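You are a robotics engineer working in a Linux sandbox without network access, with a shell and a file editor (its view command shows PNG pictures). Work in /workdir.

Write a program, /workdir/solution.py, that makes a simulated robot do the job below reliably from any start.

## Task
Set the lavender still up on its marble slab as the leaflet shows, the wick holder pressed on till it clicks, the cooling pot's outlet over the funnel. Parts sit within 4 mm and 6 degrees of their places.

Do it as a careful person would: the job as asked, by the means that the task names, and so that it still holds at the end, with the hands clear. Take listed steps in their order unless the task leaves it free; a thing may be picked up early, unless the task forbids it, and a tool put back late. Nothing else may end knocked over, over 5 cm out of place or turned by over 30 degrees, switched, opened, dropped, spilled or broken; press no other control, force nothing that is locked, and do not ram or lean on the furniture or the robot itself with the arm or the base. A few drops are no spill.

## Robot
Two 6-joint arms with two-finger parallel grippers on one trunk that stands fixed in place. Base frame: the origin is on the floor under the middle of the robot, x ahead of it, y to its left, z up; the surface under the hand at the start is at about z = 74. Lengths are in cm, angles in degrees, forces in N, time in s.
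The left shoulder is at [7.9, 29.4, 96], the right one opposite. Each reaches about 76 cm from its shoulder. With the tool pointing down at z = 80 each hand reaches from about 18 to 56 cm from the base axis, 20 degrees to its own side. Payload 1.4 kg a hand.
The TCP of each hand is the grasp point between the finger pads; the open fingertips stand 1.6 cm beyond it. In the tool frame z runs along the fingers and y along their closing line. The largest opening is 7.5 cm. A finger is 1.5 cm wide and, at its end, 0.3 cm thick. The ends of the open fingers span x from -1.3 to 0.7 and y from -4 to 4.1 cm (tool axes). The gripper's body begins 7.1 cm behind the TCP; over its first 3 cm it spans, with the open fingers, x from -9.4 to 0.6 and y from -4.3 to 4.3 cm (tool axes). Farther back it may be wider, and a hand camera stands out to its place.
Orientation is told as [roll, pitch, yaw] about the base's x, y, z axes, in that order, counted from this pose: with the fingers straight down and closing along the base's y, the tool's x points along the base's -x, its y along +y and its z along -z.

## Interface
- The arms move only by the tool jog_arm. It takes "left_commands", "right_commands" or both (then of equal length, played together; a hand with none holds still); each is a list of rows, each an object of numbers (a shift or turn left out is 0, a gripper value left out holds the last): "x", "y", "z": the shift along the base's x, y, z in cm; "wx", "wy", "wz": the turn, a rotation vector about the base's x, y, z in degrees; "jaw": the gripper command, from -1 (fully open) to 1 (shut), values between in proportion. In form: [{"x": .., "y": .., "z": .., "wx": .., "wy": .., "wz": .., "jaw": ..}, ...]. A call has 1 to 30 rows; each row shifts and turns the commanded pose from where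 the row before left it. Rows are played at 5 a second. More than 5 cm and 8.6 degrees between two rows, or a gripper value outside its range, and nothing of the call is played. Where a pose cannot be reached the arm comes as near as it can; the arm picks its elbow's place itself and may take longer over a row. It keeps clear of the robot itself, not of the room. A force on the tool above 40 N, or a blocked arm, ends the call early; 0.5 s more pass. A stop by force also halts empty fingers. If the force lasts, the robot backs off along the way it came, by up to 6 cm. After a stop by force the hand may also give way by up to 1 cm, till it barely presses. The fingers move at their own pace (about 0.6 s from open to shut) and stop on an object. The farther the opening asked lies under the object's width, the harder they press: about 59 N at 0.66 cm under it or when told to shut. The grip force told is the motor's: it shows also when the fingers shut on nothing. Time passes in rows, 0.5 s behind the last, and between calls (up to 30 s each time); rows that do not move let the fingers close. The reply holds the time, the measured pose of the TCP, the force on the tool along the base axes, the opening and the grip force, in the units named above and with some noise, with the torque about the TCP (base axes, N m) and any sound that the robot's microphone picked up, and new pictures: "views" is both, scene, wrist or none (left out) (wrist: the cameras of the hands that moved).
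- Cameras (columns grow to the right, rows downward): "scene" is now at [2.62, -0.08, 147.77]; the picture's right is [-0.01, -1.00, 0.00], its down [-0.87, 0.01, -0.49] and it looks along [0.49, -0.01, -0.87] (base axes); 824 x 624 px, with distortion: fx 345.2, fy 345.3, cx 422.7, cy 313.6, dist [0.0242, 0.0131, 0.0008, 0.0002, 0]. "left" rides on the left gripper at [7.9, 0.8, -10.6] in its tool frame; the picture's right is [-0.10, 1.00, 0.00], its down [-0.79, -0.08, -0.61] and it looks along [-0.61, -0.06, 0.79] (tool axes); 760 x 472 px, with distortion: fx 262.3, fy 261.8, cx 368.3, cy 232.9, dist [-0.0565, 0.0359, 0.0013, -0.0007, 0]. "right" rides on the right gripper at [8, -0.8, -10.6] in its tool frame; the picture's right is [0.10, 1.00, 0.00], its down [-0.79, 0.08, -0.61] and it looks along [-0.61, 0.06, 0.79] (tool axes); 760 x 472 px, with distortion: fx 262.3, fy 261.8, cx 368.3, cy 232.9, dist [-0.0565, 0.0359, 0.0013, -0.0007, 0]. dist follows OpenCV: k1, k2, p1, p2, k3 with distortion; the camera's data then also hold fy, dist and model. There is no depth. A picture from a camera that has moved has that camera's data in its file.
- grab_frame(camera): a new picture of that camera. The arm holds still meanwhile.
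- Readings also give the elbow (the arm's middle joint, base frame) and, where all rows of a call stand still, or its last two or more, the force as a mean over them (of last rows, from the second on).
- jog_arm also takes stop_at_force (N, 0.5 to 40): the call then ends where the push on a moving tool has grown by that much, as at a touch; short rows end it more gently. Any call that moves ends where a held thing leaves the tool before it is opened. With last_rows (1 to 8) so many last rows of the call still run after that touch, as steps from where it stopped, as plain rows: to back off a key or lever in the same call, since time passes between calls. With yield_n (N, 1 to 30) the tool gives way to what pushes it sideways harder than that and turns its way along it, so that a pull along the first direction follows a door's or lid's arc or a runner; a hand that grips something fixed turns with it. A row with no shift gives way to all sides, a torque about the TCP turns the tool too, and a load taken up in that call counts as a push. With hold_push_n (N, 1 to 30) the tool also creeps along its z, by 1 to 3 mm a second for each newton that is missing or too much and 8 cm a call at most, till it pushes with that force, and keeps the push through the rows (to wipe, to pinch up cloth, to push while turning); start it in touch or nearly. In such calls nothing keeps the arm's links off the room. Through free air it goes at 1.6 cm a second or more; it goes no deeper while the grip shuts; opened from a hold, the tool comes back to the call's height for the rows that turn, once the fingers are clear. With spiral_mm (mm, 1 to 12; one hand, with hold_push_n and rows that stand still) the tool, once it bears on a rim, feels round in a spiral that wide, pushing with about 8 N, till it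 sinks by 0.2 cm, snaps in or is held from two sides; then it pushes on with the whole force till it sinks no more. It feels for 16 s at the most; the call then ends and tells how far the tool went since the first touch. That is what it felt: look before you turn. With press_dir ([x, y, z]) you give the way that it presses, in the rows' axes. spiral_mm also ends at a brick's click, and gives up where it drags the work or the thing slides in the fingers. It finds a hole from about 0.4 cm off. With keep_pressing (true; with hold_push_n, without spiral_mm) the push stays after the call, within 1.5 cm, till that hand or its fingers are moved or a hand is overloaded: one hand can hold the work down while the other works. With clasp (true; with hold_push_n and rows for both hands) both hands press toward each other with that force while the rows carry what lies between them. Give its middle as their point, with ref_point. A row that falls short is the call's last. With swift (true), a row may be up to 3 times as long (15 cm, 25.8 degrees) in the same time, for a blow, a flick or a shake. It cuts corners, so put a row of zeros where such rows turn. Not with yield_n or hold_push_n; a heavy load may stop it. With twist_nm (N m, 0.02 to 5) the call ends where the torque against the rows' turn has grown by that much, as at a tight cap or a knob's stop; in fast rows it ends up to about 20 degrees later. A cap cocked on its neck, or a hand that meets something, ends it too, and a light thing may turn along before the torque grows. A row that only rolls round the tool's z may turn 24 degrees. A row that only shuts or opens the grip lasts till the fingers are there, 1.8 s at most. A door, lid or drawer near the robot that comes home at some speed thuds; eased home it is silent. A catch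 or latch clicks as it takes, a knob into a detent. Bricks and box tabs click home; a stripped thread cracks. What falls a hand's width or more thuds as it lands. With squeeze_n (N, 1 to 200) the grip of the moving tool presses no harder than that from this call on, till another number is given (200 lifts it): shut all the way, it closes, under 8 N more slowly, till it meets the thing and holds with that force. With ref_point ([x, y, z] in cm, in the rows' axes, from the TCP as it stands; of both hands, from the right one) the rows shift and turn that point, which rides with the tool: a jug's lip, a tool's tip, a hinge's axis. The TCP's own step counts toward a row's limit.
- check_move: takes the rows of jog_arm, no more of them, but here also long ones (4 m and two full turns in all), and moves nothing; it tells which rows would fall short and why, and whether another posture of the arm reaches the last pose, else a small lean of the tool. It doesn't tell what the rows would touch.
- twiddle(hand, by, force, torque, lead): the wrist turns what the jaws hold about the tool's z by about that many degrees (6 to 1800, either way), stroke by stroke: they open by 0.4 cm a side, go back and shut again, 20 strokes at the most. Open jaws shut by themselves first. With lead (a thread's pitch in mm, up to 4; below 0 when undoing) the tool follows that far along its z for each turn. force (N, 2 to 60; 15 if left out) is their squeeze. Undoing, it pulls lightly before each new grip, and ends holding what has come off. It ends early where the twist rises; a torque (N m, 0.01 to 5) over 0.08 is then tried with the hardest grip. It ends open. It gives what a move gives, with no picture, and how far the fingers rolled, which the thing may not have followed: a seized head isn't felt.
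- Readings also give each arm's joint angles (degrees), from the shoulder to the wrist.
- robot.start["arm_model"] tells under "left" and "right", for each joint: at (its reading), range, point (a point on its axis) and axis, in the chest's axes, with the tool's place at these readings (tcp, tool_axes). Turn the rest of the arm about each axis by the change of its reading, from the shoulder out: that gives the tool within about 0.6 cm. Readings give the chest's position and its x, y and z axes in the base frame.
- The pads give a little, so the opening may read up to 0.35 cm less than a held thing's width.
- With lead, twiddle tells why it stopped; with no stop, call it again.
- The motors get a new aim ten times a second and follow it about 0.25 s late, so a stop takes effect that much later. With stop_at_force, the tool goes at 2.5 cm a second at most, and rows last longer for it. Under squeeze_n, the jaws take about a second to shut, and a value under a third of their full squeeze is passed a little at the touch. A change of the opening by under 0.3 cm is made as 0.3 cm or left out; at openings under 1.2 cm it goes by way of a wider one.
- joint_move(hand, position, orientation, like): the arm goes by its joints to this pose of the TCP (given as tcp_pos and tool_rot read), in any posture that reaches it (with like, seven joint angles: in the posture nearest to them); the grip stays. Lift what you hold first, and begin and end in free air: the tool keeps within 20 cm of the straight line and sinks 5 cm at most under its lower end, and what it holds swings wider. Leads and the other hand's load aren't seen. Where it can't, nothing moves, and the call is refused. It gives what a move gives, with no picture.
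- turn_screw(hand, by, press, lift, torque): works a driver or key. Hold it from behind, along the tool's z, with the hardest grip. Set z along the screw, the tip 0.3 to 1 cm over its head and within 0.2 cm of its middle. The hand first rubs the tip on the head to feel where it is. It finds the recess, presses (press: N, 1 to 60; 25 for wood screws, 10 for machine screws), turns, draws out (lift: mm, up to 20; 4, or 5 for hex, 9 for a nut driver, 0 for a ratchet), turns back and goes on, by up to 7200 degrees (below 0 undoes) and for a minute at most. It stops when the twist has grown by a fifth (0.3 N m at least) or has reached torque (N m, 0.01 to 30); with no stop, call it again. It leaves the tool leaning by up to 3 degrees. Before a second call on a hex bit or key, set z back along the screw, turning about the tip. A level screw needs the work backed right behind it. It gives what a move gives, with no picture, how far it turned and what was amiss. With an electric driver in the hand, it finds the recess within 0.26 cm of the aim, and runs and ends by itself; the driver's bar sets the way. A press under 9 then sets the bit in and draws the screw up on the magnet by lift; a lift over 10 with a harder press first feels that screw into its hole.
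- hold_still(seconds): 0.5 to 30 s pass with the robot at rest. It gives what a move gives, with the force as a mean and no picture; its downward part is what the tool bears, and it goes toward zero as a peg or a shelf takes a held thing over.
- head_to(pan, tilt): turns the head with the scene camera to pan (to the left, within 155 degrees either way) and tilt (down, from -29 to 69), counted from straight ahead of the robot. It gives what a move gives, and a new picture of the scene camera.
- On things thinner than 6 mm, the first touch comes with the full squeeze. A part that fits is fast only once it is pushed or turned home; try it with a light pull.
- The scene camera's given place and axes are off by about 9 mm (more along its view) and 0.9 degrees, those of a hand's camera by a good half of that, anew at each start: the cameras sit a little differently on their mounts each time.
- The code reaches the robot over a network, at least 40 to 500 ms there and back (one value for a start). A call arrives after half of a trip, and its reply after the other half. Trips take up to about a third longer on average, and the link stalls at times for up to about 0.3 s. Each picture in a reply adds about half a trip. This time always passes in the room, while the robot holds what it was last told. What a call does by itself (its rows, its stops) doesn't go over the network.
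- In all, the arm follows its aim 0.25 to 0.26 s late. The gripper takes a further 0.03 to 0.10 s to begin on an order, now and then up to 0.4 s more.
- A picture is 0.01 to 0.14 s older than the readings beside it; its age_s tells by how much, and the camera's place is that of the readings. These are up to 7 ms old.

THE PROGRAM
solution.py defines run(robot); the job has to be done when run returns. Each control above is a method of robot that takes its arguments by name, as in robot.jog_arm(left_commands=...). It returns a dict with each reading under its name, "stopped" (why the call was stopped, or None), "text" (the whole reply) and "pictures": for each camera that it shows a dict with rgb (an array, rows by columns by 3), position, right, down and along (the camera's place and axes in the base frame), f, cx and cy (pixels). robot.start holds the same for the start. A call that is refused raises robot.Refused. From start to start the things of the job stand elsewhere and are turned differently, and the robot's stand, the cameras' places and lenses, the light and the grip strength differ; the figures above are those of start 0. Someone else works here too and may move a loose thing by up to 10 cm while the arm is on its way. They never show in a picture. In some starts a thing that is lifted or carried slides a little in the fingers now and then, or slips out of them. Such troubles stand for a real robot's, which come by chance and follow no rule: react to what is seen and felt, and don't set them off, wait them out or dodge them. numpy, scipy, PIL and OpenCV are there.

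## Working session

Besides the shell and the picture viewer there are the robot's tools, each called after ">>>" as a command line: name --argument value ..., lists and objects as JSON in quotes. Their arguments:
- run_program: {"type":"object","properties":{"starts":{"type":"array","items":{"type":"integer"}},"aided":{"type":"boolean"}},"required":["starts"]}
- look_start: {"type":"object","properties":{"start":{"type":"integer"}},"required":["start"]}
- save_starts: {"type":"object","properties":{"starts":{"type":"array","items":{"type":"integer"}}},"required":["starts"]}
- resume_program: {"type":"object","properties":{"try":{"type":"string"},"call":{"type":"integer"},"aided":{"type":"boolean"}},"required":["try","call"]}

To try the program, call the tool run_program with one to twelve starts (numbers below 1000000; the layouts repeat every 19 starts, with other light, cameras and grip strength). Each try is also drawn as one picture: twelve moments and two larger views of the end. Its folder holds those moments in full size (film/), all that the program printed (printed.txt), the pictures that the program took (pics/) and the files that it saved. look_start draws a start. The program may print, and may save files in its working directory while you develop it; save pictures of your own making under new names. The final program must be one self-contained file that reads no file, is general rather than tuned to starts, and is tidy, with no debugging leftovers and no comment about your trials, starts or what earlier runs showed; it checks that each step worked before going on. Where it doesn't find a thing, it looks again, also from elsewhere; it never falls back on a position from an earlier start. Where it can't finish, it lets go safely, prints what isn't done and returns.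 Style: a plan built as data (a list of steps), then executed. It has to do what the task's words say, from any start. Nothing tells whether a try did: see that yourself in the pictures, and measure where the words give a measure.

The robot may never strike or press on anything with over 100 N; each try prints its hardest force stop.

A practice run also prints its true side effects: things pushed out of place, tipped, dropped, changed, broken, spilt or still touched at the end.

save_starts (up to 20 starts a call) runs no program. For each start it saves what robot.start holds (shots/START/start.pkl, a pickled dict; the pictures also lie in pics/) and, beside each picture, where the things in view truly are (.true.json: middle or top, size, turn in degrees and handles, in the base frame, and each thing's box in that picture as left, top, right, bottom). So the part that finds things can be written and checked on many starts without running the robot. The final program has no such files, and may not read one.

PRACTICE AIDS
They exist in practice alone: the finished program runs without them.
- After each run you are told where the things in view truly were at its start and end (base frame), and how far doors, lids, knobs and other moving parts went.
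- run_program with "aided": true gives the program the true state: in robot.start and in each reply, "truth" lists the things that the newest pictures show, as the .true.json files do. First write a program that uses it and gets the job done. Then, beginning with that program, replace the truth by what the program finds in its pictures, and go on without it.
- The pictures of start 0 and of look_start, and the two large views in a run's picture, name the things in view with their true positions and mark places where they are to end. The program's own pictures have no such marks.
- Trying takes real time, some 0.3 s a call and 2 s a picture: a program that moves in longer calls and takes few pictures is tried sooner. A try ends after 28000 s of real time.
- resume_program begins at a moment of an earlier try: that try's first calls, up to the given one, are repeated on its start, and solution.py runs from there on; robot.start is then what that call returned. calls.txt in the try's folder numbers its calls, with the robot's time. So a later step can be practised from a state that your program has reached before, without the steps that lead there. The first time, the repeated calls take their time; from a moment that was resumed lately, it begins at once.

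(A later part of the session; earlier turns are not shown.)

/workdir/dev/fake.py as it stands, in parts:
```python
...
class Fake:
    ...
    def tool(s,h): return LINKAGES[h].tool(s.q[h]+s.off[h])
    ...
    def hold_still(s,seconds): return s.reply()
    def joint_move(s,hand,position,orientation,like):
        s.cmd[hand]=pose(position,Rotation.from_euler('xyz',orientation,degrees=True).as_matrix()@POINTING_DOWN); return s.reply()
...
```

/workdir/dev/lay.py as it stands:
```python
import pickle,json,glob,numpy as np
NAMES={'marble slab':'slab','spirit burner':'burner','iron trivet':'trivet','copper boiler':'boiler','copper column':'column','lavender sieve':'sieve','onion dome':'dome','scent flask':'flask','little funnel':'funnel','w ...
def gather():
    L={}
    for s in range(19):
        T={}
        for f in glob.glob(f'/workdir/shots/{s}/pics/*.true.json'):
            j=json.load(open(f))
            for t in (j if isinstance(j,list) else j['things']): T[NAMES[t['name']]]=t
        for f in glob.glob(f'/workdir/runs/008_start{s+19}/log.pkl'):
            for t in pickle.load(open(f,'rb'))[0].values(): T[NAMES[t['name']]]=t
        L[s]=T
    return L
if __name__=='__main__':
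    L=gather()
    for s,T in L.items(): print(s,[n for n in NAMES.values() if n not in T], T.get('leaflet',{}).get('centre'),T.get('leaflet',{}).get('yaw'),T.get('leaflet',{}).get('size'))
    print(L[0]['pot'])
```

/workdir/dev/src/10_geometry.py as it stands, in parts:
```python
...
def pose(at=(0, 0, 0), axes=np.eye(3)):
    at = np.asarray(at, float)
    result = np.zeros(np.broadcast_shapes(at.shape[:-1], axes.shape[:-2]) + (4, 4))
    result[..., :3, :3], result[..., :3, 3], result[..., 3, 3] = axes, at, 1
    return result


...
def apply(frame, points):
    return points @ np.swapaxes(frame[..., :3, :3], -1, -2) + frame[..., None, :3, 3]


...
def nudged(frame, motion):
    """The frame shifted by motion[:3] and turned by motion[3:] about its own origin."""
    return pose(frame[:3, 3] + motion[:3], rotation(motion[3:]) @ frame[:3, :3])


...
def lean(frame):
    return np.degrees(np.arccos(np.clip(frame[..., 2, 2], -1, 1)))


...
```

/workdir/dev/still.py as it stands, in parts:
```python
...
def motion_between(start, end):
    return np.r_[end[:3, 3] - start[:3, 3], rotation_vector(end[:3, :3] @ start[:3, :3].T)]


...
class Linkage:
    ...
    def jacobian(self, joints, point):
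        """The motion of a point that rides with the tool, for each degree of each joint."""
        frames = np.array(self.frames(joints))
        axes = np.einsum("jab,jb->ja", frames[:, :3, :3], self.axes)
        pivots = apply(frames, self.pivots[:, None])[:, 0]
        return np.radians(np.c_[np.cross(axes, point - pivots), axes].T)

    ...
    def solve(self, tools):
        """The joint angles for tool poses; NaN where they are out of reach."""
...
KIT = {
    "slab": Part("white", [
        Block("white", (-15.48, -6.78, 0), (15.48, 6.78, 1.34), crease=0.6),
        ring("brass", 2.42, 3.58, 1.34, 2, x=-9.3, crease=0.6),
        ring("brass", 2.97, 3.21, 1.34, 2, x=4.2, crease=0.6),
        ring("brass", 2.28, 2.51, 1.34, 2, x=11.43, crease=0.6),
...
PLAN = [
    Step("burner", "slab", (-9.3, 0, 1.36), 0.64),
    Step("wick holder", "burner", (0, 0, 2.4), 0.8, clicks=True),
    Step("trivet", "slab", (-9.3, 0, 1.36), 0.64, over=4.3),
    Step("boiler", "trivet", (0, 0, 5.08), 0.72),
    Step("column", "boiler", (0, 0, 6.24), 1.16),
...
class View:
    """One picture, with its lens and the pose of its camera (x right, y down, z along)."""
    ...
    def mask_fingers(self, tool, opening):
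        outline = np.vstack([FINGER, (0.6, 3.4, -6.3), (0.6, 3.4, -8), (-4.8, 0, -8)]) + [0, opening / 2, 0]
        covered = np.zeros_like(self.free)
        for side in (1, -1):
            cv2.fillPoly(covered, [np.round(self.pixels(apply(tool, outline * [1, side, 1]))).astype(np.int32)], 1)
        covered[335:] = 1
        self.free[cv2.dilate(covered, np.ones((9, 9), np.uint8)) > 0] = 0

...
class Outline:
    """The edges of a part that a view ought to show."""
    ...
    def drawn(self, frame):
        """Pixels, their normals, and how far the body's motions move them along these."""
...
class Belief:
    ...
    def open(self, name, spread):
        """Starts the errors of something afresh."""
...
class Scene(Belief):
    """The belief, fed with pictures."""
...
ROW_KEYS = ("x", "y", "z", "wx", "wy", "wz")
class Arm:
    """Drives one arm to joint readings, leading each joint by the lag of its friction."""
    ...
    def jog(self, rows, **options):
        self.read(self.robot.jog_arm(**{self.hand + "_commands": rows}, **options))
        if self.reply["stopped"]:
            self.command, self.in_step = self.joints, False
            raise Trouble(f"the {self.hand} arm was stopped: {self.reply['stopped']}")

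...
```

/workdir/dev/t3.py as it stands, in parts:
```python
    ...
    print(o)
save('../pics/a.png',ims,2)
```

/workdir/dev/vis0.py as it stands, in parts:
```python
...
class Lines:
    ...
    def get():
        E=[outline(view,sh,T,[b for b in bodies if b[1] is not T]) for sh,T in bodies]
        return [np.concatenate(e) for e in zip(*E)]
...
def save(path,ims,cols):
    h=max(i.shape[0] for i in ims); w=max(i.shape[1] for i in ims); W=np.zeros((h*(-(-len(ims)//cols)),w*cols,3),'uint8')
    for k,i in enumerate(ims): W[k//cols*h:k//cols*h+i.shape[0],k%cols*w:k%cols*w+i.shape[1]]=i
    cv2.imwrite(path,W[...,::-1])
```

>>> run_program --starts '[0,1,3,4]' --aided true

```text
start 0: the program ran to its end; ended at 139 s after 48 calls; force stops 0; side effects: none; picture: runs/010_start0/film.png
truly, at the start (base frame, cm): marble slab middle [42.3, -1.5, 75.0], turned -89.0 degrees; spirit burner middle [42.2, 45.5, 75.6], turned 84.0 degrees; iron trivet middle [46.1, 26.9, 76.9], turned 87.0 degrees; copper boiler middle [30.5, 38.3, 77.7], turned 32.0 degrees; copper column middle [34.1, 22.7, 76.8], turned 107.0 degrees; lavender sieve middle [56.4, 23.6, 77.0], turned 87.0 degrees; onion dome middle [57.9, 7.6, 77.3], turned 147.0 degrees; scent flask middle [33.2, -25.2, 76.5], turned -1.0 degrees; little funnel middle [30.2, -19.0, 75.4], turned 141.0 degrees; walnut pedestal middle [53.9, -3.6, 77.5], turned 4.0 degrees; cooling pot middle [44.4, -38.0, 77.7], turned 66.0 degrees; cooling coil middle [33.5, -42.2, 79.2], turned -99.0 degrees; swan neck pipe middle [58.8, -37.1, 79.4], turned -89.0 degrees; still thermometer middle [60.8, -22.9, 75.1], turned 95.0 degrees; wick holder middle [32.1, 12.2, 74.9], turned -21.0 degrees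; pipe holder middle [56.3, -37.2, 77.2], turned -89.0 degrees
truly, at the end (base frame, cm): marble slab middle [42.3, -1.5, 75.0], turned -89.0 degrees; spirit burner middle [42.2, 7.8, 77.0], turned 54.0 degrees; iron trivet middle [45.9, 26.6, 76.9], turned 84.0 degrees; copper boiler middle [30.5, 38.3, 77.7], turned 32.0 degrees; copper column middle [34.1, 22.7, 76.8], turned 107.0 degrees; lavender sieve middle [56.4, 23.6, 77.0], turned 87.0 degrees; onion dome middle [57.9, 7.6, 77.3], turned 147.0 degrees; scent flask middle [33.2, -25.2, 76.5], turned -1.0 degrees; little funnel middle [30.2, -19.0, 75.4], turned 141.0 degrees; walnut pedestal middle [53.9, -3.6, 77.5], turned 4.0 degrees; cooling pot middle [44.4, -38.0, 77.7], turned 66.0 degrees; cooling coil middle [33.5, -42.2, 79.2], turned -99.0 degrees; swan neck pipe middle [58.8, -37.1, 79.4], turned -89.0 degrees; still thermometer middle [60.8, -22.9, 75.1], turned 95.0 degrees; wick holder middle [42.2, 7.8, 78.7], turned -81.0 degrees; pipe holder middle [56.3, -37.2, 77.2], turned -89.0 degrees
[48] Stopped: the left arm was stopped: stopped in row 6 (left hand): the held thing left the tool; the commanded pose is now the measured one
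calls 48 sim 138.8 real 602

start 1: the program ran to its end; ended at 137 s after 47 calls; force stops 1, the hardest at 40 N; side effects: hs base is still touched; picture: runs/010_start1/film.png
truly, at the start (base frame, cm): marble slab middle [43.8, -0.4, 75.0], turned -162.0 degrees; spirit burner middle [53.5, 33.5, 75.6], turned 15.0 degrees; iron trivet middle [33.1, 21.4, 76.9], turned 118.0 degrees; copper boiler middle [47.2, 22.1, 77.7], turned -84.0 degrees; copper column middle [45.0, 47.6, 76.8], turned 82.0 degrees; lavender sieve middle [44.0, 37.1, 77.0], turned -63.0 degrees; onion dome middle [66.6, 27.6, 77.3], turned 28.0 degrees; scent flask middle [44.5, -19.9, 76.5], turned -41.0 degrees; little funnel middle [55.4, -15.8, 75.4], turned -117.0 degrees; walnut pedestal middle [44.9, -35.1, 77.5], turned 31.0 degrees; cooling pot middle [32.3, -41.9, 77.7], turned 27.0 degrees; cooling coil middle [33.3, -20.9, 79.2], turned -58.0 degrees; swan neck pipe middle [60.8, -40.4, 79.4], turned -103.0 degrees; still thermometer middle [58.6, -22.8, 75.1], turned -125.0 degrees; wick holder middle [27.7, 39.4, 74.9], turned 93.0 degrees; pipe holder middle [58.3, -39.8, 77.2], turned -103.0 degrees
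truly, at the end (base frame, cm): marble slab middle [43.8, -0.4, 75.0], turned -162.0 degrees; spirit burner middle [52.7, 2.4, 77.0], turned -23.0 degrees; iron trivet middle [33.1, 21.4, 76.9], turned 118.0 degrees; copper boiler middle [47.2, 22.1, 77.7], turned -84.0 degrees; copper column middle [45.0, 47.6, 76.8], turned 82.0 degrees; onion dome middle [66.6, 27.6, 77.3], turned 28.0 degrees; scent flask middle [44.5, -19.9, 76.5], turned -41.0 degrees; little funnel middle [55.4, -15.8, 75.4], turned -117.0 degrees; walnut pedestal middle [44.9, -35.1, 77.5], turned 31.0 degrees; cooling pot middle [32.3, -41.9, 77.7], turned 27.0 degrees; cooling coil middle [33.3, -20.9, 79.2], turned -58.0 degrees; swan neck pipe middle [60.8, -40.4, 79.4], turned -103.0 degrees; still thermometer middle [58.6, -22.8, 75.1], turned -125.0 degrees; wick holder middle [52.7, 2.4, 78.8], turned 125.0 degrees; leaflet middle [77.8, -2.7, 87.3], turned -101.0 degrees; pipe holder middle [58.3, -39.8, 77.2], turned -103.0 degrees
[47] Stopped: the left arm was stopped: stopped in row 1 (left hand): the force on the tool passed its limit at 40 N (the readings are from after the stop); the commanded pose is now the measured one
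calls 47 sim 136.7 real 592

start 3: the program ran to its end; ended at 214 s after 73 calls; force stops 0; side effects: hs boiler is still touched; picture: runs/010_start3/film.png
truly, at the start (base frame, cm): marble slab middle [47.2, 3.2, 75.0], turned 5.0 degrees; spirit burner middle [62.1, 17.9, 75.6], turned 169.0 degrees; iron trivet middle [37.4, 17.8, 76.9], turned 90.0 degrees; copper boiler middle [51.7, 19.3, 77.7], turned -109.0 degrees; copper column middle [35.8, 30.6, 76.8], turned 55.0 degrees; lavender sieve middle [46.2, 47.9, 77.0], turned -63.0 degrees; onion dome middle [63.0, 31.7, 77.3], turned -84.0 degrees; scent flask middle [54.6, -17.0, 76.5], turned -62.0 degrees; little funnel middle [48.7, -52.3, 75.4], turned -66.0 degrees; walnut pedestal middle [37.8, -25.3, 77.5], turned -84.0 degrees; cooling pot middle [49.2, -32.7, 77.7], turned -94.0 degrees; cooling coil middle [38.7, -40.5, 79.2], turned -3.0 degrees; swan neck pipe middle [66.7, -40.7, 79.4], turned -104.0 degrees; still thermometer middle [60.4, -24.2, 75.1], turned -75.0 degrees; wick holder middle [47.7, 33.7, 74.9], turned -63.0 degrees
truly, at the end (base frame, cm): marble slab middle [47.2, 3.2, 75.0], turned 5.0 degrees; spirit burner middle [38.0, 2.4, 77.0], turned -153.0 degrees; iron trivet middle [37.8, 2.4, 78.3], turned 4.0 degrees; copper boiler middle [37.7, 2.5, 84.6], turned -145.0 degrees; copper column middle [35.8, 30.6, 76.8], turned 55.0 degrees; onion dome middle [63.0, 31.7, 77.3], turned -84.0 degrees; scent flask middle [54.6, -17.0, 76.5], turned -62.0 degrees; little funnel middle [48.7, -52.3, 75.4], turned -66.0 degrees; walnut pedestal middle [37.8, -25.3, 77.5], turned -84.0 degrees; cooling pot middle [49.2, -32.7, 77.7], turned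 -94.0 degrees; cooling coil middle [38.7, -40.5, 79.2], turned -3.0 degrees; swan neck pipe middle [66.7, -40.7, 79.4], turned -104.0 degrees; still thermometer middle [60.4, -24.2, 75.1], turned -75.0 degrees; leaflet middle [81.5, 1.5, 87.3], turned -87.0 degrees
[73] Stopped: the boiler is not where it should be
calls 73 sim 213.7 real 926

start 4: the program ran to its end; ended at 142 s after 43 calls; force stops 1, the hardest at 40 N; side effects: hs burner is still touched; hs stove is still touched; picture: runs/010_start4/film.png
truly, at the start (base frame, cm): marble slab middle [38.6, 0.4, 75.0], turned -90.0 degrees; spirit burner middle [24.4, 23.2, 75.6], turned -155.0 degrees; iron trivet middle [38.3, 23.2, 76.9], turned 164.0 degrees; copper boiler middle [54.4, 30.8, 77.7], turned -4.0 degrees; copper column middle [62.7, 42.3, 76.8], turned -54.0 degrees; lavender sieve middle [40.1, 34.9, 77.0], turned 68.0 degrees; onion dome middle [52.4, 15.4, 77.3], turned -91.0 degrees; scent flask middle [37.3, -22.7, 76.5], turned 113.0 degrees; little funnel middle [47.7, -19.9, 75.4], turned -76.0 degrees; walnut pedestal middle [51.6, -4.6, 77.5], turned 81.0 degrees; cooling pot middle [24.3, -22.9, 77.7], turned 65.0 degrees; cooling coil middle [38.0, -36.9, 79.2], turned 173.0 degrees; swan neck pipe middle [51.5, -34.5, 79.4], turned -92.0 degrees; wick holder middle [24.3, 44.4, 74.9], turned 44.0 degrees; pipe holder middle [49.0, -34.4, 77.2], turned -92.0 degrees; leaflet middle [70.1, -2.4, 87.3], turned -99.0 degrees
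truly, at the end (base frame, cm): marble slab middle [38.6, 0.4, 75.0], turned -90.0 degrees; spirit burner middle [38.6, 9.6, 77.0], turned 148.0 degrees; iron trivet middle [38.3, 23.2, 76.9], turned 164.0 degrees; copper boiler middle [54.4, 30.8, 77.7], turned -4.0 degrees; lavender sieve middle [40.1, 34.9, 77.0], turned 68.0 degrees; onion dome middle [52.4, 15.4, 77.3], turned -91.0 degrees; scent flask middle [37.3, -22.7, 76.5], turned 113.0 degrees; little funnel middle [47.7, -19.9, 75.4], turned -76.0 degrees; walnut pedestal middle [51.6, -4.6, 77.5], turned 81.0 degrees; cooling pot middle [24.3, -22.9, 77.7], turned 65.0 degrees; cooling coil middle [38.0, -36.9, 79.2], turned 173.0 degrees; swan neck pipe middle [51.5, -34.5, 79.4], turned -92.0 degrees; still thermometer middle [67.5, -34.3, 75.1], turned -65.0 degrees; wick holder middle [38.6, 9.6, 78.8], turned 108.0 degrees; leaflet middle [70.1, -2.4, 87.3], turned -99.0 degrees; pipe holder middle [49.0, -34.4, 77.2], turned -92.0 degrees
[43] Stopped: the left arm was stopped: stopped in row 1 (left hand): the force on the tool passed its limit at 40 N (the readings are from after the stop); the commanded pose is now the measured one
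calls 43 sim 142.0 real 622
```

```bash
cd /workdir/dev; cat > lg.py <<'E'
from kitfit import *
import glob
def load(run):
    f=open(glob.glob(f'/workdir/runs/{run}/log.pkl')[0],'rb'); E=[]
    while True:
        try: E.append(pickle.load(f))
        except Exception: return E
def pic(e):
    p=dict(e[4]); p['rgb']=cv2.imdecode(p['rgb'],1); return p
def centre(n,F):
    k=KIT[n]; c={'pot':(1.93,0,3.75),'pipe':(6.75,0,4.75),'pipe rest':(6.75,-2.5,3.24),'slab':(0,0,1)}.get(n,(0,0,k.height/2)); return apply(F,np.array(c,float))[0]
def show(E,lo=0,hi=9999,calls=True):
    for e in E:
        if not lo<=e[1]<=hi: continue
        if e[0]=='call' and calls:
            _,n,step,name,k,r,T,rt,_,stack=e; h=k.get('hand') or ('left' if 'left_commands' in k else 'right'); rows=k.get(h+'_commands',[])
            extra=[l for l in r['text'].split('\n') if not re.match(r'(time|left_|right_|chest|head pan|picture)',l)]
            print(f'{n} t{r["time"]:.0f} r{rt:.0f} {stack.split("/",1)[-1]} {len(rows)}r',{a:b for a,b in k.items() if a in('hold_push_n','squeeze_n')} or '',np.array(r[h+'_tcp_pos']),'F',np.round(r[h+'_ft_force']),'w',r[h+'_gripper_width'],' '.join(extra)[:300])
        if e[0]=='see':
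            _,n,step,cam,p,before,doubts,Q,F,T,stack=e; o=f'   see{n} '+' '.join(f'{a[:3]}{q*100:.0f}'+(f'/{s:.0f}' if s>6 else '') for a,(q,s,sh) in Q.items() if sh>.3 or a==step)
            st=next((s for s in PLAN if s.part==step),None)
            if st and step in T and step in F:
                ref=st.onto if st.onto in T and 'place' in stack else 'slab'
                if ref in T:
                    tr=np.array(T[step]['centre'])-T[ref]['centre']; es=centre(step,F[step])-centre(ref,F[ref]); o+=f' | true-{ref[:3]} {tr} err {es-tr} tilt {T[step].get("tilt")}/{lean(F[step]):.1f}'
            print(o)
        if e[0]=='plan': t=e[3]; print(f'PLAN {e[2]} onto {t.step.onto} {t.hand} cost {t.cost:.1f} pitch {np.degrees(np.arccos(-t.tool[2,2])):.0f} turn {t.turn}')
        if e[0]=='print': print('PRINT',e[3])
if __name__=='__main__':
    show(load(sys.argv[1]),*[int(a) for a in sys.argv[2:]])
E
python lg.py 010_start0 14; python lg.py 010_start1 38; python lg.py 010_start4 37
```

```text
14 t54 r174 go/travel 16r  [ 33.7  -21.77  94.26] F [ 0. -0.  1.] w 7.5 right joints allow a turn about the tool's z of: [80.0, -160.0]
   see14 sla53 pip65 coi51 ped60 fla44 dom34 fun68 the49
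15 t57 r184 park/go/travel 10r  [ 25.17 -48.21  99.9 ] F [ 0.  0. -2.] w 7.5 right joints allow a turn about the tool's z of: [130.0, -120.0]
PLAN burner onto slab left cost 0.9 pitch 15 turn 60.0
16 t60 r196 pick/go/travel 10r  [42.36 45.76 81.39] F [1. 2. 2.] w 6.4 left joints allow a turn about the tool's z of: [90.0, -150.0]
   see16 tri64 sie53 dom14 bur58 | true-sla [-0.1 47.   0.6] err [0.23 0.18 0.  ] tilt 0/0.0
17 t64 r208 pick/glide 8r  [42.2  45.91 77.29] F [-0.  0.  2.] w 6.4 left joints allow a turn about the tool's z of: [90.0, -150.0]
   see17 tri62 bur67 | true-sla [-0.1 47.   0.6] err [0.21 0.18 0.01] tilt 0/0.0
18 t66 r215 pick/glide 4r  [42.25 45.97 76.64] F [0. 0. 3.] w 6.4 left joints allow a turn about the tool's z of: [90.0, -150.0]
19 t67 r219 pick/trim 3r  [42.27 45.86 76.57] F [-0.  0.  2.] w 6.4 left joints allow a turn about the tool's z of: [90.0, -150.0]
20 t68 r222 pick/trim 3r  [42.08 45.82 76.56] F [-0.  0.  0.] w 6.4 left joints allow a turn about the tool's z of: [90.0, -150.0]
21 t70 r227 pick/set_opening 1r {'squeeze_n': 30.0} [42.06 45.8  76.56] F [-0.  1.  2.] w 4.3 left joints allow a turn about the tool's z of: [90.0, -150.0]
22 t72 r236 pick/glide 7r  [41.98 45.75 80.93] F [ 0.  0. -3.] w 4.3 left joints allow a turn about the tool's z of: [90.0, -150.0]
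   see22 tri62 sie44 dom41 bur68 | true-sla [-0.2 46.9  4.8] err [0.17 0.13 0.02] tilt 1/0.7
23 t77 r260 place/go/travel 18r  [42.27  7.29 81.15] F [-2.  0.  1.] w 4.3 left joints allow a turn about the tool's z of: [120.0, -120.0]
   see23 sla42 ped61 sie50 fla40 bur60 | true-sla [0.1 9.4 5.1] err [ 0.2  -0.01 -0.09] tilt 1/0.9
24 t80 r274 place/glide 5r  [42.    7.23 79.06] F [0. 1. 2.] w 4.3 left joints allow a turn about the tool's z of: [120.0, -120.0]
   see24 sla46 sie47 bur77 | true-sla [-0.1  9.5  3. ] err [ 0.07 -0.08 -0.04] tilt 1/0.3
25 t82 r286 place/trim/trim 3r  [41.97  7.2  79.07] F [-0.  2.  1.] w 4.3 left joints allow a turn about the tool's z of: [120.0, -120.0]
26 t84 r297 place/glide 6r  [41.98  7.11 78.22] F [0. 0. 2.] w 4.3 left joints allow a turn about the tool's z of: [120.0, -120.0]
   see26 sla49 sie45 bur67 | true-sla [-0.2  9.3  2.2] err [ 0.13 -0.05 -0.07] tilt 0/0.2
27 t86 r308 place/glide 3r  [42.08  7.16 78.08] F [-4.  4.  2.] w 4.3 left joints allow a turn about the tool's z of: [120.0, -120.0]
28 t87 r312 place/set_opening 1r  [42.29  7.06 78.12] F [-3.  2.  2.] w 6.4 left joints allow a turn about the tool's z of: [120.0, -120.0]
29 t89 r321 place/glide 7r  [42.17  7.22 82.55] F [ 0.  1. -3.] w 6.4 left joints allow a turn about the tool's z of: [120.0, -120.0]
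   see29 sla45 ped58 sie44 pot53 fla38 fun42 bur61 | true-sla [-0.2  9.3  2. ] err [ 0.19 -0.01 -0.04] tilt 0/0.3
PLAN wick holder onto burner left cost 1.1 pitch 15 turn 30.0
30 t94 r341 pick/go/travel 12r  [31.72 11.23 80.44] F [ 4. -3. -1.] w 4.12 left joints allow a turn about the tool's z of: [190.0, -50.0]
   see30 sla44 col72 boi44 ped56 bur60 sie46 wic65 | true-sla [-10.2  13.7  -0.1] err [ 0.07 -0.02  0.06] tilt 0/0.0
31 t97 r352 pick/glide 7r  [31.94 11.18 76.68] F [-1.  0.  3.] w 4.12 left joints allow a turn about the tool's z of: [190.0, -50.0]
   see31 sla45 col72 boi58 wic60 | true-sla [-10.2  13.7  -0.1] err [ 0.07 -0.02  0.06] tilt 0/0.0
32 t99 r360 pick/glide 4r  [31.89 11.26 75.95] F [-0. -2.  3.] w 4.12 left joints allow a turn about the tool's z of: [190.0, -50.0]
33 t100 r366 pick/set_opening 1r {'squeeze_n': 60} [31.9  11.29 75.91] F [-1. -0.  6.] w 1.98 left joints allow a turn about the tool's z of: [190.0, -50.0]
34 t102 r379 pick/glide 7r  [32.05 11.3  80.5 ] F [-0. -0. -4.] w 1.98 left joints allow a turn about the tool's z of: [190.0, -50.0]
   see34 sla44 col55 boi47 ped58 bur65 wic51 | true-sla [-10.1  13.6   4.4] err [ 0.12  0.02 -0.04] tilt 0/1.6
35 t106 r405 place/go/travel 14r  [42.09  7.38 82.86] F [-5.  2.  1.] w 1.98 left joints allow a turn about the tool's z of: [120.0, -120.0]
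   see35 sla41 pip75 bur57 ped56 dom44 sie46 pot64 fla37 fun49 wic61 | true-bur [0.1 0.3 4.8] err [-0.05 -0.07 -0.06] tilt 1/0.5
36 t109 r424 place/glide 5r  [41.83  7.29 80.92] F [-1.  1.  2.] w 1.98 left joints allow a turn about the tool's z of: [120.0, -120.0]
   see36 sla45 bur63 ped48 dom39 sie43 pot59 fla34 fun62 wic56 | true-bur [-0.1  0.2  2.9] err [-0.08 -0.05 -0.06] tilt 1/0.3
37 t111 r437 place/trim/trim 3r  [42.09  7.14 80.93] F [ 1. -1.  1.] w 1.98 left joints allow a turn about the tool's z of: [120.0, -120.0]
38 t113 r450 place/glide 6r  [42.06  7.18 80.39] F [-0.  0.  6.] w 1.98 left joints allow a turn about the tool's z of: [120.0, -120.0]
   see38 sla44 bur63 dom45 sie48 pot64 fla49 wic64 | true-bur [-0.1  0.   2.4] err [ 0.11 -0.01 -0.06] tilt 2/0.5
39 t115 r464 place/glide 4r  [42.12  7.23 80.38] F [-7.  4.  6.] w 1.98 left joints allow a turn about the tool's z of: [120.0, -120.0]
40 t121 r512 place/press 25r {'hold_push_n': 30} [42.15  7.19 79.05] F [-11.   7.  31.] w 1.98 left joints allow a turn about the tool's z of: [120.0, -120.0] heard: snap
   see40 sla16 bur20 dom12 sie12 wic72 | true-bur [0.  0.  1.7] err [ 0.07 -0.03 -0.72] tilt 0/1.4
41 t123 r527 place/set_opening 1r  [42.17  6.6  79.15] F [-10.   4.  29.] w 4.06 left joints allow a turn about the tool's z of: [120.0, -120.0]
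42 t125 r541 place/glide 7r  [42.22  6.44 79.78] F [-3.  1.  6.] w 4.08 left joints allow a turn about the tool's z of: [120.0, -120.0]
   see42 sla48 bur54 ped61 sie27 pot63 fla43 wic62 | true-bur [0.  0.  1.8] err [ 0.21 -0.12 -0.22] tilt 0/0.8
PLAN trivet onto slab left cost 0.9 pitch 15 turn 180.0
43 t127 r555 pick/go/catch_up 0r  [42.21  6.47 79.82] F [-0. -0.  2.] w 4.08 
44 t131 r568 pick/go/travel 13r  [47.27 30.64 84.46] F [ 6. -0.  0.] w 2.38 left joints allow a turn about the tool's z of: [100.0, -140.0]
   see44 sla59/6 sie55 dom51 ped59 bur36 wic58 the68 tri65 | true-sla [ 3.8 28.4  1.9] err [ 0.14 -0.02 -0.03] tilt 0/0.0
45 t134 r579 pick/glide 7r  [47.2  30.91 80.86] F [ 0. -1.  2.] w 2.38 left joints allow a turn about the tool's z of: [100.0, -140.0]
   see45 dom54 ped67 tri63 | true-sla [ 3.8 28.4  1.9] err [ 0.14 -0.02 -0.03] tilt 0/0.0
46 t136 r587 pick/glide 5r  [47.08 30.91 79.9 ] F [-0. -1.  2.] w 2.38 left joints allow a turn about the tool's z of: [100.0, -140.0]
47 t137 r592 pick/set_opening 1r {'squeeze_n': 60} [47.09 30.95 79.87] F [-3. -1.  7.] w 0.45 left joints allow a turn about the tool's z of: [100.0, -140.0]
48 t139 r602 pick/glide 7r  [47.03 31.04 84.34] F [ 0. -1. -3.] w 0.0 left joints allow a turn about the tool's z of: [100.0, -140.0] stopped in row 6 (left hand): the held thing left the tool; the commanded pose is now the measured one
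PRINT Stopped: the left arm was stopped: stopped in row 6 (left hand): the held thing left the tool; the commanded pose is now the measured one
38 t115 r450 place/go/travel 18r  [52.25  2.09 83.19] F [-5.  4. -1.] w 1.98 left joints allow a turn about the tool's z of: [120.0, -120.0]
   see38 sla50 pip67 pip41 bur59 ped37 fla30 fun43 the55 wic53 | true-bur [ 0.1 -0.2  5.2] err [-0.03  0.03  0.08] tilt 1/0.7
39 t118 r472 place/glide 6r  [52.08  2.37 80.93] F [ 0. -1.  1.] w 1.98 left joints allow a turn about the tool's z of: [120.0, -120.0]
   see39 sla50 pip63 bur58 pip37 fla35 ped32 fun43 the62 wic54 | true-bur [-0.2  0.   3. ] err [ 0.01 -0.04  0.04] tilt 1/0.0
40 t120 r483 place/trim/trim 3r  [52.17  2.54 80.93] F [-2.  1.  0.] w 1.98 left joints allow a turn about the tool's z of: [120.0, -110.0]
41 t122 r491 place/trim/trim 3r  [52.17  2.51 80.93] F [ 0. -1.  0.] w 1.98 left joints allow a turn about the tool's z of: [130.0, -110.0]
42 t123 r500 place/trim/trim 3r  [52.38  2.37 80.96] F [-2.  1.  1.] w 1.98 left joints allow a turn about the tool's z of: [120.0, -120.0]
43 t124 r509 place/trim/trim 3r  [52.4   2.44 80.91] F [ 1. -0.  2.] w 1.98 left joints allow a turn about the tool's z of: [120.0, -120.0]
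44 t126 r523 place/glide 6r  [52.34  2.41 80.33] F [-0. -0.  6.] w 1.98 left joints allow a turn about the tool's z of: [120.0, -120.0]
   see44 sla51 pip64 bur59 pip42 fla36 ped35 fun43 the60 wic50 | true-bur [0.  0.  2.4] err [ 0.05 -0.02  0.03] tilt 1/0.5
45 t129 r537 place/glide 4r  [52.37  2.38 80.36] F [-7.  4.  3.] w 1.98 left joints allow a turn about the tool's z of: [120.0, -120.0]
46 t135 r578 place/press 25r {'hold_push_n': 30} [52.5   2.25 79.21] F [-19.  10.  31.] w 1.98 left joints allow a turn about the tool's z of: [120.0, -120.0] heard: snap
   see46 sla9 pip14 bur22 fla16 ped21 fun18 the11 wic52 | true-bur [0.  0.  1.7] err [ 0.33 -0.3  -0.49] tilt 1/0.7
47 t137 r592 place/set_opening 1r  [54.92  0.77 77.86] F [-4.  3.  5.] w 4.08 left joints allow a turn about the tool's z of: [120.0, -120.0] stops so far: 1, the hardest at 40 N stopped in row 1 (left hand): the force on the tool passed its limit at 40 N (the readings are from after the stop); the commanded pose is now the measured one
PRINT Stopped: the left arm was stopped: stopped in row 1 (left hand): the force on the tool passed its limit at 40 N (the readings are from after the stop); the commanded pose is now the measured one
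37 t124 r492 place/go/travel 17r  [38.31  9.02 82.83] F [-5.  2.  0.] w 1.98 left joints allow a turn about the tool's z of: [200.0, -30.0]
   see37 sla56 ped61 bur66 wic68 | true-bur [ 0.1 -0.2  5. ] err [-0.05  0.07 -0.11] tilt 0/0.4
38 t126 r511 place/glide 5r  [38.47  9.18 80.91] F [ 0. -0.  2.] w 1.98 left joints allow a turn about the tool's z of: [200.0, -30.0]
   see38 sla56 ped54 bur70 wic71 | true-bur [ 0.2 -0.2  3.1] err [-0.06  0.   -0.12] tilt 0/0.6
39 t129 r526 place/trim/trim 3r  [38.31  9.44 80.83] F [-0. -1.  0.] w 1.98 left joints allow a turn about the tool's z of: [200.0, -40.0]
40 t131 r540 place/glide 6r  [38.34  9.39 80.22] F [1. 1. 5.] w 1.98 left joints allow a turn about the tool's z of: [200.0, -30.0]
   see40 sla59 ped50 bur65 wic70 | true-bur [0.  0.  2.4] err [ 0.02  0.02 -0.08] tilt 0/0.3
41 t134 r558 place/glide 4r  [38.25  9.22 80.13] F [1. 2. 8.] w 1.98 left joints allow a turn about the tool's z of: [200.0, -30.0]
42 t140 r604 place/press 25r {'hold_push_n': 30} [38.1   9.28 78.92] F [-5. 12. 30.] w 1.98 left joints allow a turn about the tool's z of: [200.0, -30.0] heard: snap
   see42 sla26 bur43 wic60 | true-bur [0.  0.  1.7] err [-0.01 -0.03 -0.32] tilt 0/0.3
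43 t142 r622 place/set_opening 1r  [38.02  8.83 78.08] F [-1. -1.  2.] w 4.35 left joints allow a turn about the tool's z of: [200.0, -40.0] stops so far: 1, the hardest at 40 N stopped in row 1 (left hand): the force on the tool passed its limit at 40 N (the readings are from after the stop); the commanded pose is now the measured one
PRINT Stopped: the left arm was stopped: stopped in row 1 (left hand): the force on the tool passed its limit at 40 N (the readings are from after the stop); the commanded pose is now the measured one
```

```bash
cd /workdir/dev; sed -i "s/(time|left_|right_|chest|head pan|picture)/(time|left_|right_|chest|head pan|picture|left joints|right joints)/" lg.py; python lg.py 010_start3 44; cat > sv.py <<'E'
from lg import *
def draw(e,names=None,crop=None,k=1.0):
    p=pic(e); v=View(p); F=e[8]; v.eye=F[e[3]]; im=(255*(p['rgb']/255)**.75).astype('uint8'); im=cv2.resize(im,None,fx=k,fy=k,interpolation=cv2.INTER_CUBIC)
    if e[3]!='head': h=e[3].split()[0]; v.mask_fingers(F[h],pickle.loads(e[5]).openings[h])
    for n in F:
        if n in KIT and (names is None or n in names):
            o=Outline(v,KIT[n],F[n],[(KIT[m],F[m]) for m in F if m in KIT and m!=n])
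            if len(o.rows):
                for q in o.drawn(F[n])[0]: cv2.circle(im,tuple(int(x) for x in ((q+.5)*k-.5)*16),12,(0,255,0),-1,cv2.LINE_AA,4)
    if crop: im=im[int(crop[1]*k):int(crop[3]*k),int(crop[0]*k):int(crop[2]*k)]
    im=np.ascontiguousarray(im[::-1,::-1] if e[3]!='head' else im); cv2.putText(im,f'{e[1]} {e[2]}',(5,18),0,.55,(255,255,0),1); return im
if __name__=='__main__':
    ims=[]; C={}
    for a in sys.argv[1:]:
        run,ns=a.split(':'); E=load(run)
        for n in ns.split(','):
            for e in E:
                if e[0]=='see' and e[1]==int(n.rstrip('wn')): ims.append(cv2.resize(draw(e,() if 'n' in n else None),(560,420),interpolation=cv2.INTER_AREA) if 'w' in n or e[3]=='head' else draw(e,() if 'n' in n else None,crop=(168,40,568,340),k=1.4))
    save('../pics/a.png',ims,3 if len(ims)>4 else 2)
E
python sv.py 010_start0:45 010_start3:52,72,73; ls ../runs/010_start0/pics | tail -3; python - <<'E'
from lg import *
E=load('010_start0')
for e in E:
    if e[0]=='call' and e[1]>=47: print(e[5]['text'][:900].replace('\n',' | '),e[6].get('trivet') if e[6] else None)
E
```

```text
44 t140 r591 place/set_opening 1r  [37.93  1.5  79.48] F [-5.  8. 31.] w 4.05 
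45 t142 r606 place/glide 7r  [38.14  1.54 80.24] F [2. 0. 6.] w 4.07 
   see45 sla51 bur45 fla25 wic62 | true-bur [0.  0.  1.7] err [ 0.14 -0.22 -0.13] tilt 0/1.6
PLAN trivet onto slab left cost 0.9 pitch 15 turn 0.0
46 t145 r621 pick/go/catch_up 0r  [38.16  1.59 80.27] F [-1.  1.  4.] w 4.07 
47 t149 r637 pick/go/travel 14r  [37.45 12.59 84.67] F [ 3. -3. -1.] w 2.37 
   see47 sla56 boi29 col54 bur55 sie51 fla29 wic59 the60 tri53 | true-sla [-9.8 14.6  1.9] err [0.   0.08 0.03] tilt 0/0.0
48 t152 r650 pick/glide 7r  [37.96 12.92 81.04] F [-1. -0.  3.] w 2.37 
   see48 sla52 boi34 col52 bur59 sie41 fla24 wic59 tri54 | true-sla [-9.8 14.6  1.9] err [0.   0.08 0.02] tilt 0/0.0
49 t155 r659 pick/glide 4r  [37.84 13.   79.92] F [-1.  0.  2.] w 2.37 
50 t156 r663 pick/trim 3r  [37.99 12.98 80.22] F [ 3. -2. -2.] w 2.37 
51 t157 r668 pick/set_opening 1r {'squeeze_n': 60} [38.06 13.   80.21] F [ 4. -2.  1.] w 0.46 
52 t160 r681 pick/glide 7r  [37.77 13.13 84.16] F [ 1.  1. -6.] w 0.46 
   see52 sla53 col55 bur66 dom27 sie46 fla31 wic56 the56 tri51 | true-sla [-9.9 14.8  5.8] err [-0.1  -0.02  0.12] tilt 1/1.0
53 t165 r706 place/go/travel 19r  [33.3   1.09 87.28] F [-1.  0.  0.] w 0.46 
   see53 sla55/11 pip50 fla35 wic56 the41 tri44 | true-sla [-9.5  0.1  8.9] err [-0.04  0.07  0.15] tilt 2/1.7
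54 t169 r722 place/glide 8r  [33.01  0.41 82.39] F [0. 1. 0.] w 0.46 
   see54 sla48 bur34 fla38 wic54 the20 tri46 | true-sla [-9.7 -0.6  4. ] err [-0.08  0.03  0.08] tilt 1/0.9
55 t171 r731 place/trim/trim 3r  [33.38  0.21 82.39] F [ 2. -1. -0.] w 0.46 
56 t173 r737 place/trim/trim 3r  [33.34  0.27 82.32] F [ 0. -1. -0.] w 0.46 
57 t174 r743 place/trim/trim 3r  [33.33  0.33 82.24] F [ 0. -0. -1.] w 0.46 
58 t176 r749 place/trim/trim 3r  [33.38  0.35 82.38] F [ 3. -3. -2.] w 0.46 
59 t178 r759 place/glide 5r  [33.42  0.37 81.62] F [-0.  2.  6.] w 0.46 
   see59 sla52/11 fla36 wic48 the31 tri45 | true-sla [-9.4 -0.8  3.3] err [-0.04 -0.07  0.06] tilt 1/0.2
60 t180 r768 place/set_opening 1r  [33.65  0.15 81.66] F [0. 0. 1.] w 2.48 
61 t182 r775 place/glide 7r  [33.62  0.32 85.87] F [-0.  0. -4.] w 2.48 
   see61 sla54 bur36 ped50 fla27 wic46 the57 tri48 | true-sla [-9.4 -0.8  3.3] err [ 0.01 -0.04  0.  ] tilt 0/0.2
PLAN boiler onto trivet left cost 1.1 pitch 15 turn 320.0
62 t187 r791 pick/go/travel 12r  [51.52 18.66 86.64] F [-5.  1. -1.] w 7.46 
   see62 sla51 pip66 dom42 fla29 the51 boi38 | true-sla [ 4.5 16.1  2.7] err [ 0.01  0.06 -0.  ] tilt 0/0.0
63 t190 r801 pick/glide 8r  [51.62 18.78 82.52] F [-0. -1.  2.] w 7.46 
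   see63 sla45 pip62 dom46 fla32 the51 boi41 | true-sla [ 4.5 16.1  2.7] err [ 0.01  0.06 -0.  ] tilt 0/0.0
64 t193 r809 pick/glide 4r  [51.64 18.81 81.77] F [-0. -0.  2.] w 7.46 
65 t195 r816 pick/set_opening 1r {'squeeze_n': 40} [51.65 18.91 81.69] F [ 0. -0.  4.] w 5.75 
66 t197 r829 pick/glide 7r  [51.05 19.05 85.13] F [-0. -0. -5.] w 5.75 
   see66 sla50 pip71 dom43 fla33 the50 boi42 | true-sla [ 3.7 16.3  5.8] err [-0.  -0.   0.1] tilt 2/1.9
67 t201 r849 place/go/travel 13r  [37.05  1.66 89.94] F [ 5. -3. -3.] w 5.75 
   see67 sla53 pip61 ped47 fla28 the65 boi45 | true-tri [-0.4  0.6  7.3] err [-0.03  0.01  0.02] tilt 2/3.4
68 t204 r864 place/glide 5r  [37.31  1.07 88.91] F [ 3. -2.  4.] w 5.75 
   see68 sla52 tri40 pip66 ped50 fla26 the57 boi44 | true-tri [-0.2  0.3  6.3] err [ 0.09 -0.16  0.08] tilt 10/9.0
69 t207 r882 place/trim/trim 3r  [36.59  1.76 89.47] F [ 4. -4.  1.] w 5.75 
70 t209 r890 place/trim/trim 3r  [36.77  1.57 89.54] F [ 2. -1. -1.] w 5.73 
71 t210 r897 place/trim/trim 3r  [36.74  1.61 89.48] F [ 2. -2.  0.] w 5.73 
72 t212 r909 place/trim/trim 3r  [36.74  1.61 89.48] F [ 3. -2. -0.] w 5.73 
73 t214 r925 place/glide 5r  [37.21  1.34 89.09] F [-0.  0.  4.] w 5.73 
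   see73 sla56 tri48 pip63 pip44 coi31 ped41 the59 boi11 | true-tri [-0.1  0.1  6.3] err [ 0.22 -0.34  0.13] tilt 7/1.3
PRINT Stopped: the boiler is not where it should be
063_left.png
066_left.json
066_left.png
time: 137.0 | left_tcp_pos: [47.09, 30.95, 79.87] | left_tool_rot: [1.8, -16.5, -15.7] | left_ft_force: [-2.8, -1.0, 7.2] | left_mean force: [-0.96, -0.76, 5.34] | left_wrist_torque: [0.02, 0.07, -0.02] | left_gripper_width: 0.45 | left_grasp_force: 58.5 | left_joint angles: [-0.9, 34.8, 0.0, 101.3, 27.5, 87.0, -15.9] | left_elbow: [23.11, 30.29, 117.72] | right_tcp_pos: [25.07, -48.47, 100.41] | right_tool_rot: [-0.2, -1.1, -40.0] | right_ft_force: [1.0, -0.1, 0.4] | right_mean force: [1.12, -0.51, -0.16] | right_wrist_torque: [0.02, -0.05, -0.03] | right_gripper_width: 7.5 | right_grasp_force: 0.1 | right_joint angles: [-43.4, 7.4, 0.0, 91.1, 80.5, 90.1, -3.4] | right_elbow: [9.93, -33.7, 122.2] | left joints allow a turn about the tool's z of: [100.0, -140.0] | chest position: [-0.01, -0.01, 96.0] | chest axes: [[1.0, 0.0, 0.0001], [0.0, 1.0, 0.0001], [-0.0001, -0.0001, 1.0]] | head pan, tilt: [0.1, 57.0] None
time: 138.8 | left_tcp_pos: [47.03, 31.04, 84.34] | left_tool_rot: [1.9, -16.4, -15.8] | left_ft_force: [0.1, -0.6, -3.4] | left_wrist_torque: [-0.03, -0.07, 0.05] | left_gripper_width: 0.0 | left_grasp_force: 45.5 | left_joint angles: [-0.9, 30.2, 0.0, 97.4, 36.1, 87.1, -16.0] | left_elbow: [21.3, 30.2, 118.8] | right_tcp_pos: [25.07, -48.47, 100.41] | right_tool_rot: [-0.2, -1.1, -40.0] | right_ft_force: [1.6, -0.2, -0.5] | right_wrist_torque: [-0.02, -0.04, -0.04] | right_gripper_width: 7.5 | right_grasp_force: 0.3 | right_joint angles: [-43.4, 7.4, 0.0, 91.1, 80.5, 90.1, -3.4] | right_elbow: [9.93, -33.7, 122.2] | left joints allow a turn about the tool's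 z of: [100.0, -140.0] | chest position: [-0.0, 0.0, 96.0] | chest axes: [[1.0, 0.0, 0.0], [0.0, 1.0, 0.0], [0.0, 0.0, 1.0]] | head pan, tilt: [0.1, 57.0] | stopped in row 6 (left hand): the held thing left the tool; the commanded pose is now the measured one {'name': 'iron trivet', 'centre': [45.9, 26.6, 76.9], 'size': [8.5, 8.5, 5.8], 'yaw': 84.0, 'tilt': 0, 'foot_top_z': [74.0, 79.8]}
```

View /workdir/pics/a.png

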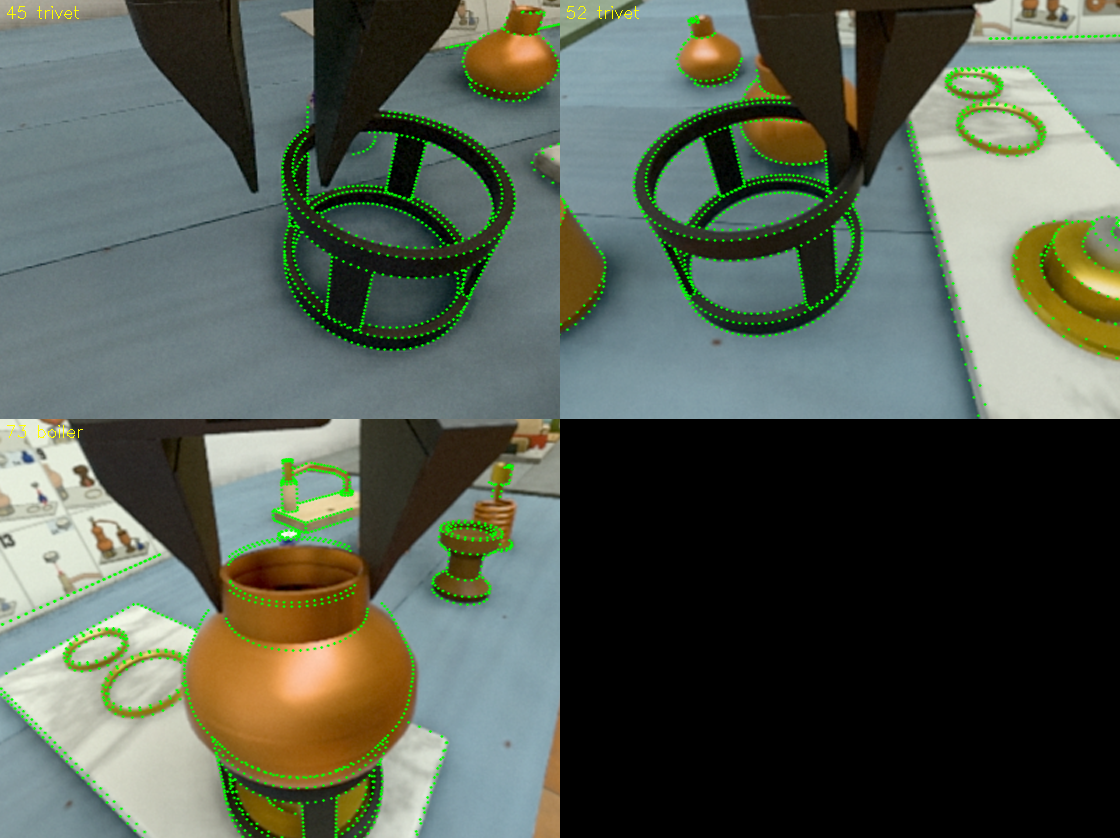

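```bash
cd /workdir/dev; cat >> lg.py <<'E'
E
cat > stiff.py <<'E'
from lg import *
def tcp(r,h): return pose(r[h+'_tcp_pos'],Rotation.from_euler('xyz',r[h+'_tool_rot'],degrees=True).as_matrix()@POINTING_DOWN)
def track(run):
    cmd={}; out=[]
    for e in load(run):
        if e[0]!='call': continue
        _,n,step,name,k,r,T,rt,_,stack=e
        if name=='joint_move': cmd[k['hand']]=pose(k['position'],Rotation.from_euler('xyz',k['orientation'],degrees=True).as_matrix()@POINTING_DOWN)
        if name!='jog_arm': continue
        h='left' if 'left_commands' in k else 'right'
        if 'hold_push_n' in k or r['stopped']: cmd.pop(h,None)
        if h not in cmd: continue
        for row in k[h+'_commands']: cmd[h]=nudged(cmd[h],np.array([row.get(a,0) for a in ROW_KEYS])*np.repeat([1,np.pi/180],3))
        lk=LINKAGES[h]; q=lk.solve(tcp(r,h)); J=np.degrees(lk.jacobian(q,tcp(r,h)[:3,3])); J[:3]/=100
        out.append(dict(n=n,step=step,h=h,stack=stack,q=q,lag=lk.solve(cmd[h])-q,tau=J.T@np.r_[r[h+'_ft_force'],r[h+'_wrist_torque']],J=J,w=r[h+'_gripper_width']))
    return out
if __name__=='__main__':
    D=[d for s in (0,1,3,4) for d in track(f'010_start{s}')]
    A=np.array([d['lag'] for d in D]); B=np.array([d['tau'] for d in D])
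    for j in range(6):
        c=np.polyfit(A[:,j],B[:,j],1); print(j,c,np.degrees(c[0]),np.std(B[:,j]-np.polyval(c,A[:,j])),np.ptp(A[:,j]))
    for d in track('010_start3'):
        if d['n']>60: print(d['n'],d['stack'][-20:],d['lag'],d['tau'],d['J'][2])
E
python stiff.py
```

```text
0 [-0.43 -0.03] -24.547526970773326 0.23185564590989305 1.40861307598351
1 [-0.28 -0.09] -15.80804771251265 0.8257544128460361 5.431885995662078
2 [-1.   -0.02] -57.15192328990851 0.6021538912783699 3.7236985024911604
3 [-0.05  0.07] -3.07260085195685 0.727953342664715 4.94946175113143
4 [-0.07  0.  ] -4.1517546930068825 0.11269493366653476 3.074502912565933
5 [-0.05  0.  ] -3.047175101597964 0.06485002919389277 2.7186103498801457
61 arry_out/place/glide [-0.1  -2.16 -1.05  0.87 -0.59  0.44] [ 0.03  1.44  1.04  0.1  -0.   -0.03] [-0.   -0.39 -0.27 -0.03  0.   -0.  ]
62 y_out/pick/go/travel [-0.34  1.54 -1.33  1.17  1.21  1.1 ] [ 0.37  0.77  1.69  1.2  -0.2  -0.01] [-0.   -0.45 -0.28 -0.04  0.    0.  ]
63 carry_out/pick/glide [-0.52  1.79  0.64 -1.09  1.09  0.8 ] [ 0.45 -0.77 -0.39  0.04 -0.19  0.01] [-0.   -0.45 -0.27 -0.04  0.   -0.  ]
64 carry_out/pick/glide [-0.41  1.8   0.52 -0.93  1.15  0.77] [ 0.28 -0.91 -0.5   0.01 -0.15  0.01] [-0.   -0.45 -0.27 -0.04  0.   -0.  ]
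65 out/pick/set_opening [-0.37  1.83  0.26 -0.61  0.96  0.81] [ 0.28 -1.98 -1.27 -0.21 -0.2  -0.03] [-0.   -0.45 -0.27 -0.04  0.   -0.  ]
66 carry_out/pick/glide [-0.16 -2.69 -1.91  0.75  0.6   0.42] [ 0.12  1.98  1.23  0.07 -0.08 -0.02] [-0.   -0.44 -0.27 -0.03  0.   -0.  ]
67 _out/place/go/travel [ 0.17 -2.81  0.13  0.9   1.    0.67] [-0.27  0.75 -0.88 -1.32  0.06 -0.09] [-0.   -0.4  -0.28 -0.03  0.   -0.  ]
68 arry_out/place/glide [ 0.3   0.2   0.95 -0.9  -0.75  0.73] [-0.16 -1.66 -2.13 -0.95  0.25 -0.09] [-0.   -0.41 -0.28 -0.04  0.   -0.  ]
69 _out/place/trim/trim [ 0.09 -1.6   0.94 -1.72 -0.81  1.01] [ 0.18 -0.71 -2.18 -1.4  -0.09 -0.06] [-0.   -0.4  -0.31 -0.07  0.   -0.  ]
70 _out/place/trim/trim [ 0.18 -0.86  0.31 -2.03 -0.52  0.99] [-0.43  0.14 -0.49 -0.44  0.22 -0.09] [-0.   -0.4  -0.31 -0.08  0.   -0.  ]
71 _out/place/trim/trim [ 0.18 -0.9   0.31 -2.18 -0.53  1.16] [-0.02 -0.16 -0.86 -0.55  0.01 -0.09] [-0.   -0.4  -0.31 -0.08  0.   -0.  ]
72 _out/place/trim/trim [ 0.18 -0.88  0.4  -2.3  -0.48  1.3 ] [-0.1  -0.03 -1.04 -0.76  0.04 -0.09] [-0.   -0.4  -0.31 -0.08  0.   -0.  ]
73 arry_out/place/glide [-0.52  1.69  0.88 -1.21 -1.72 -0.89] [-0.08 -1.41 -0.94 -0.12  0.05  0.08] [-0.   -0.4  -0.32 -0.08  0.   -0.  ]
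```

```bash
cd /workdir/dev; python - <<'E'
from stiff import *
d=[d for d in track('010_start1') if d['n']==44][0]; pickle.dump(d['q']+d['lag'],open('cmd.pkl','wb')); print(d['q'],d['lag'],d['J'][2])
E
cat > ../solution.py <<'E'
import sys,pickle; sys.path.insert(0,'/workdir/dev')
from still import *
def run(robot):
    sc=Scene(); a=Arm(robot,sc,'left'); cmd=c0=pickle.load(open('/workdir/dev/cmd.pkl','rb')); q0=a.joints.copy(); lk=a.linkage; out=[]
    J=np.degrees(lk.jacobian(q0,lk.tool(q0)[:3,3])); J[:3]/=100; K=np.radians([80,80,80,40,20,20])
    def to(c):
        nonlocal cmd
        T=lk.tool(np.linspace(cmd,c,3)); rows=[dict(zip(ROW_KEYS,map(float,motion_between(x,y)*np.repeat([1,np.degrees(1)],3)))) for x,y in zip(T,T[1:])]
        a.jog(rows+[{'z':0.}]*4); cmd=c; r=a.reply; F=np.array(r.get('left_mean force',r['left_ft_force'])); out.append((c-a.joints,a.joints,F,np.array(r['left_wrist_torque'])))
        print(np.round(c-a.joints,2),r['left_tcp_pos'],F,r['left_wrist_torque'],'snap' in r['text'])
    try:
        for f in (5,10,15): to(c0+J.T@[0,0,-f,0,0,0]/K)
        b=cmd
        for j,d in enumerate((2,2,2,4,5,5)):
            for s in (1,-1): to(b+s*d*np.eye(6)[j])
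        for f in (15,20,25,30,15,0): to(c0+J.T@[0,0,-f,0,0,0]/K)
    except Trouble as t: print(t)
    pickle.dump(out,open('log.pkl','wb'))
E
```

```text
[30.73 52.17 71.45 28.49 89.87 -0.06] [-0.3   2.33  0.67 -1.63 -0.88  0.88] [-0.   -0.52 -0.31 -0.07 -0.    0.  ]
```

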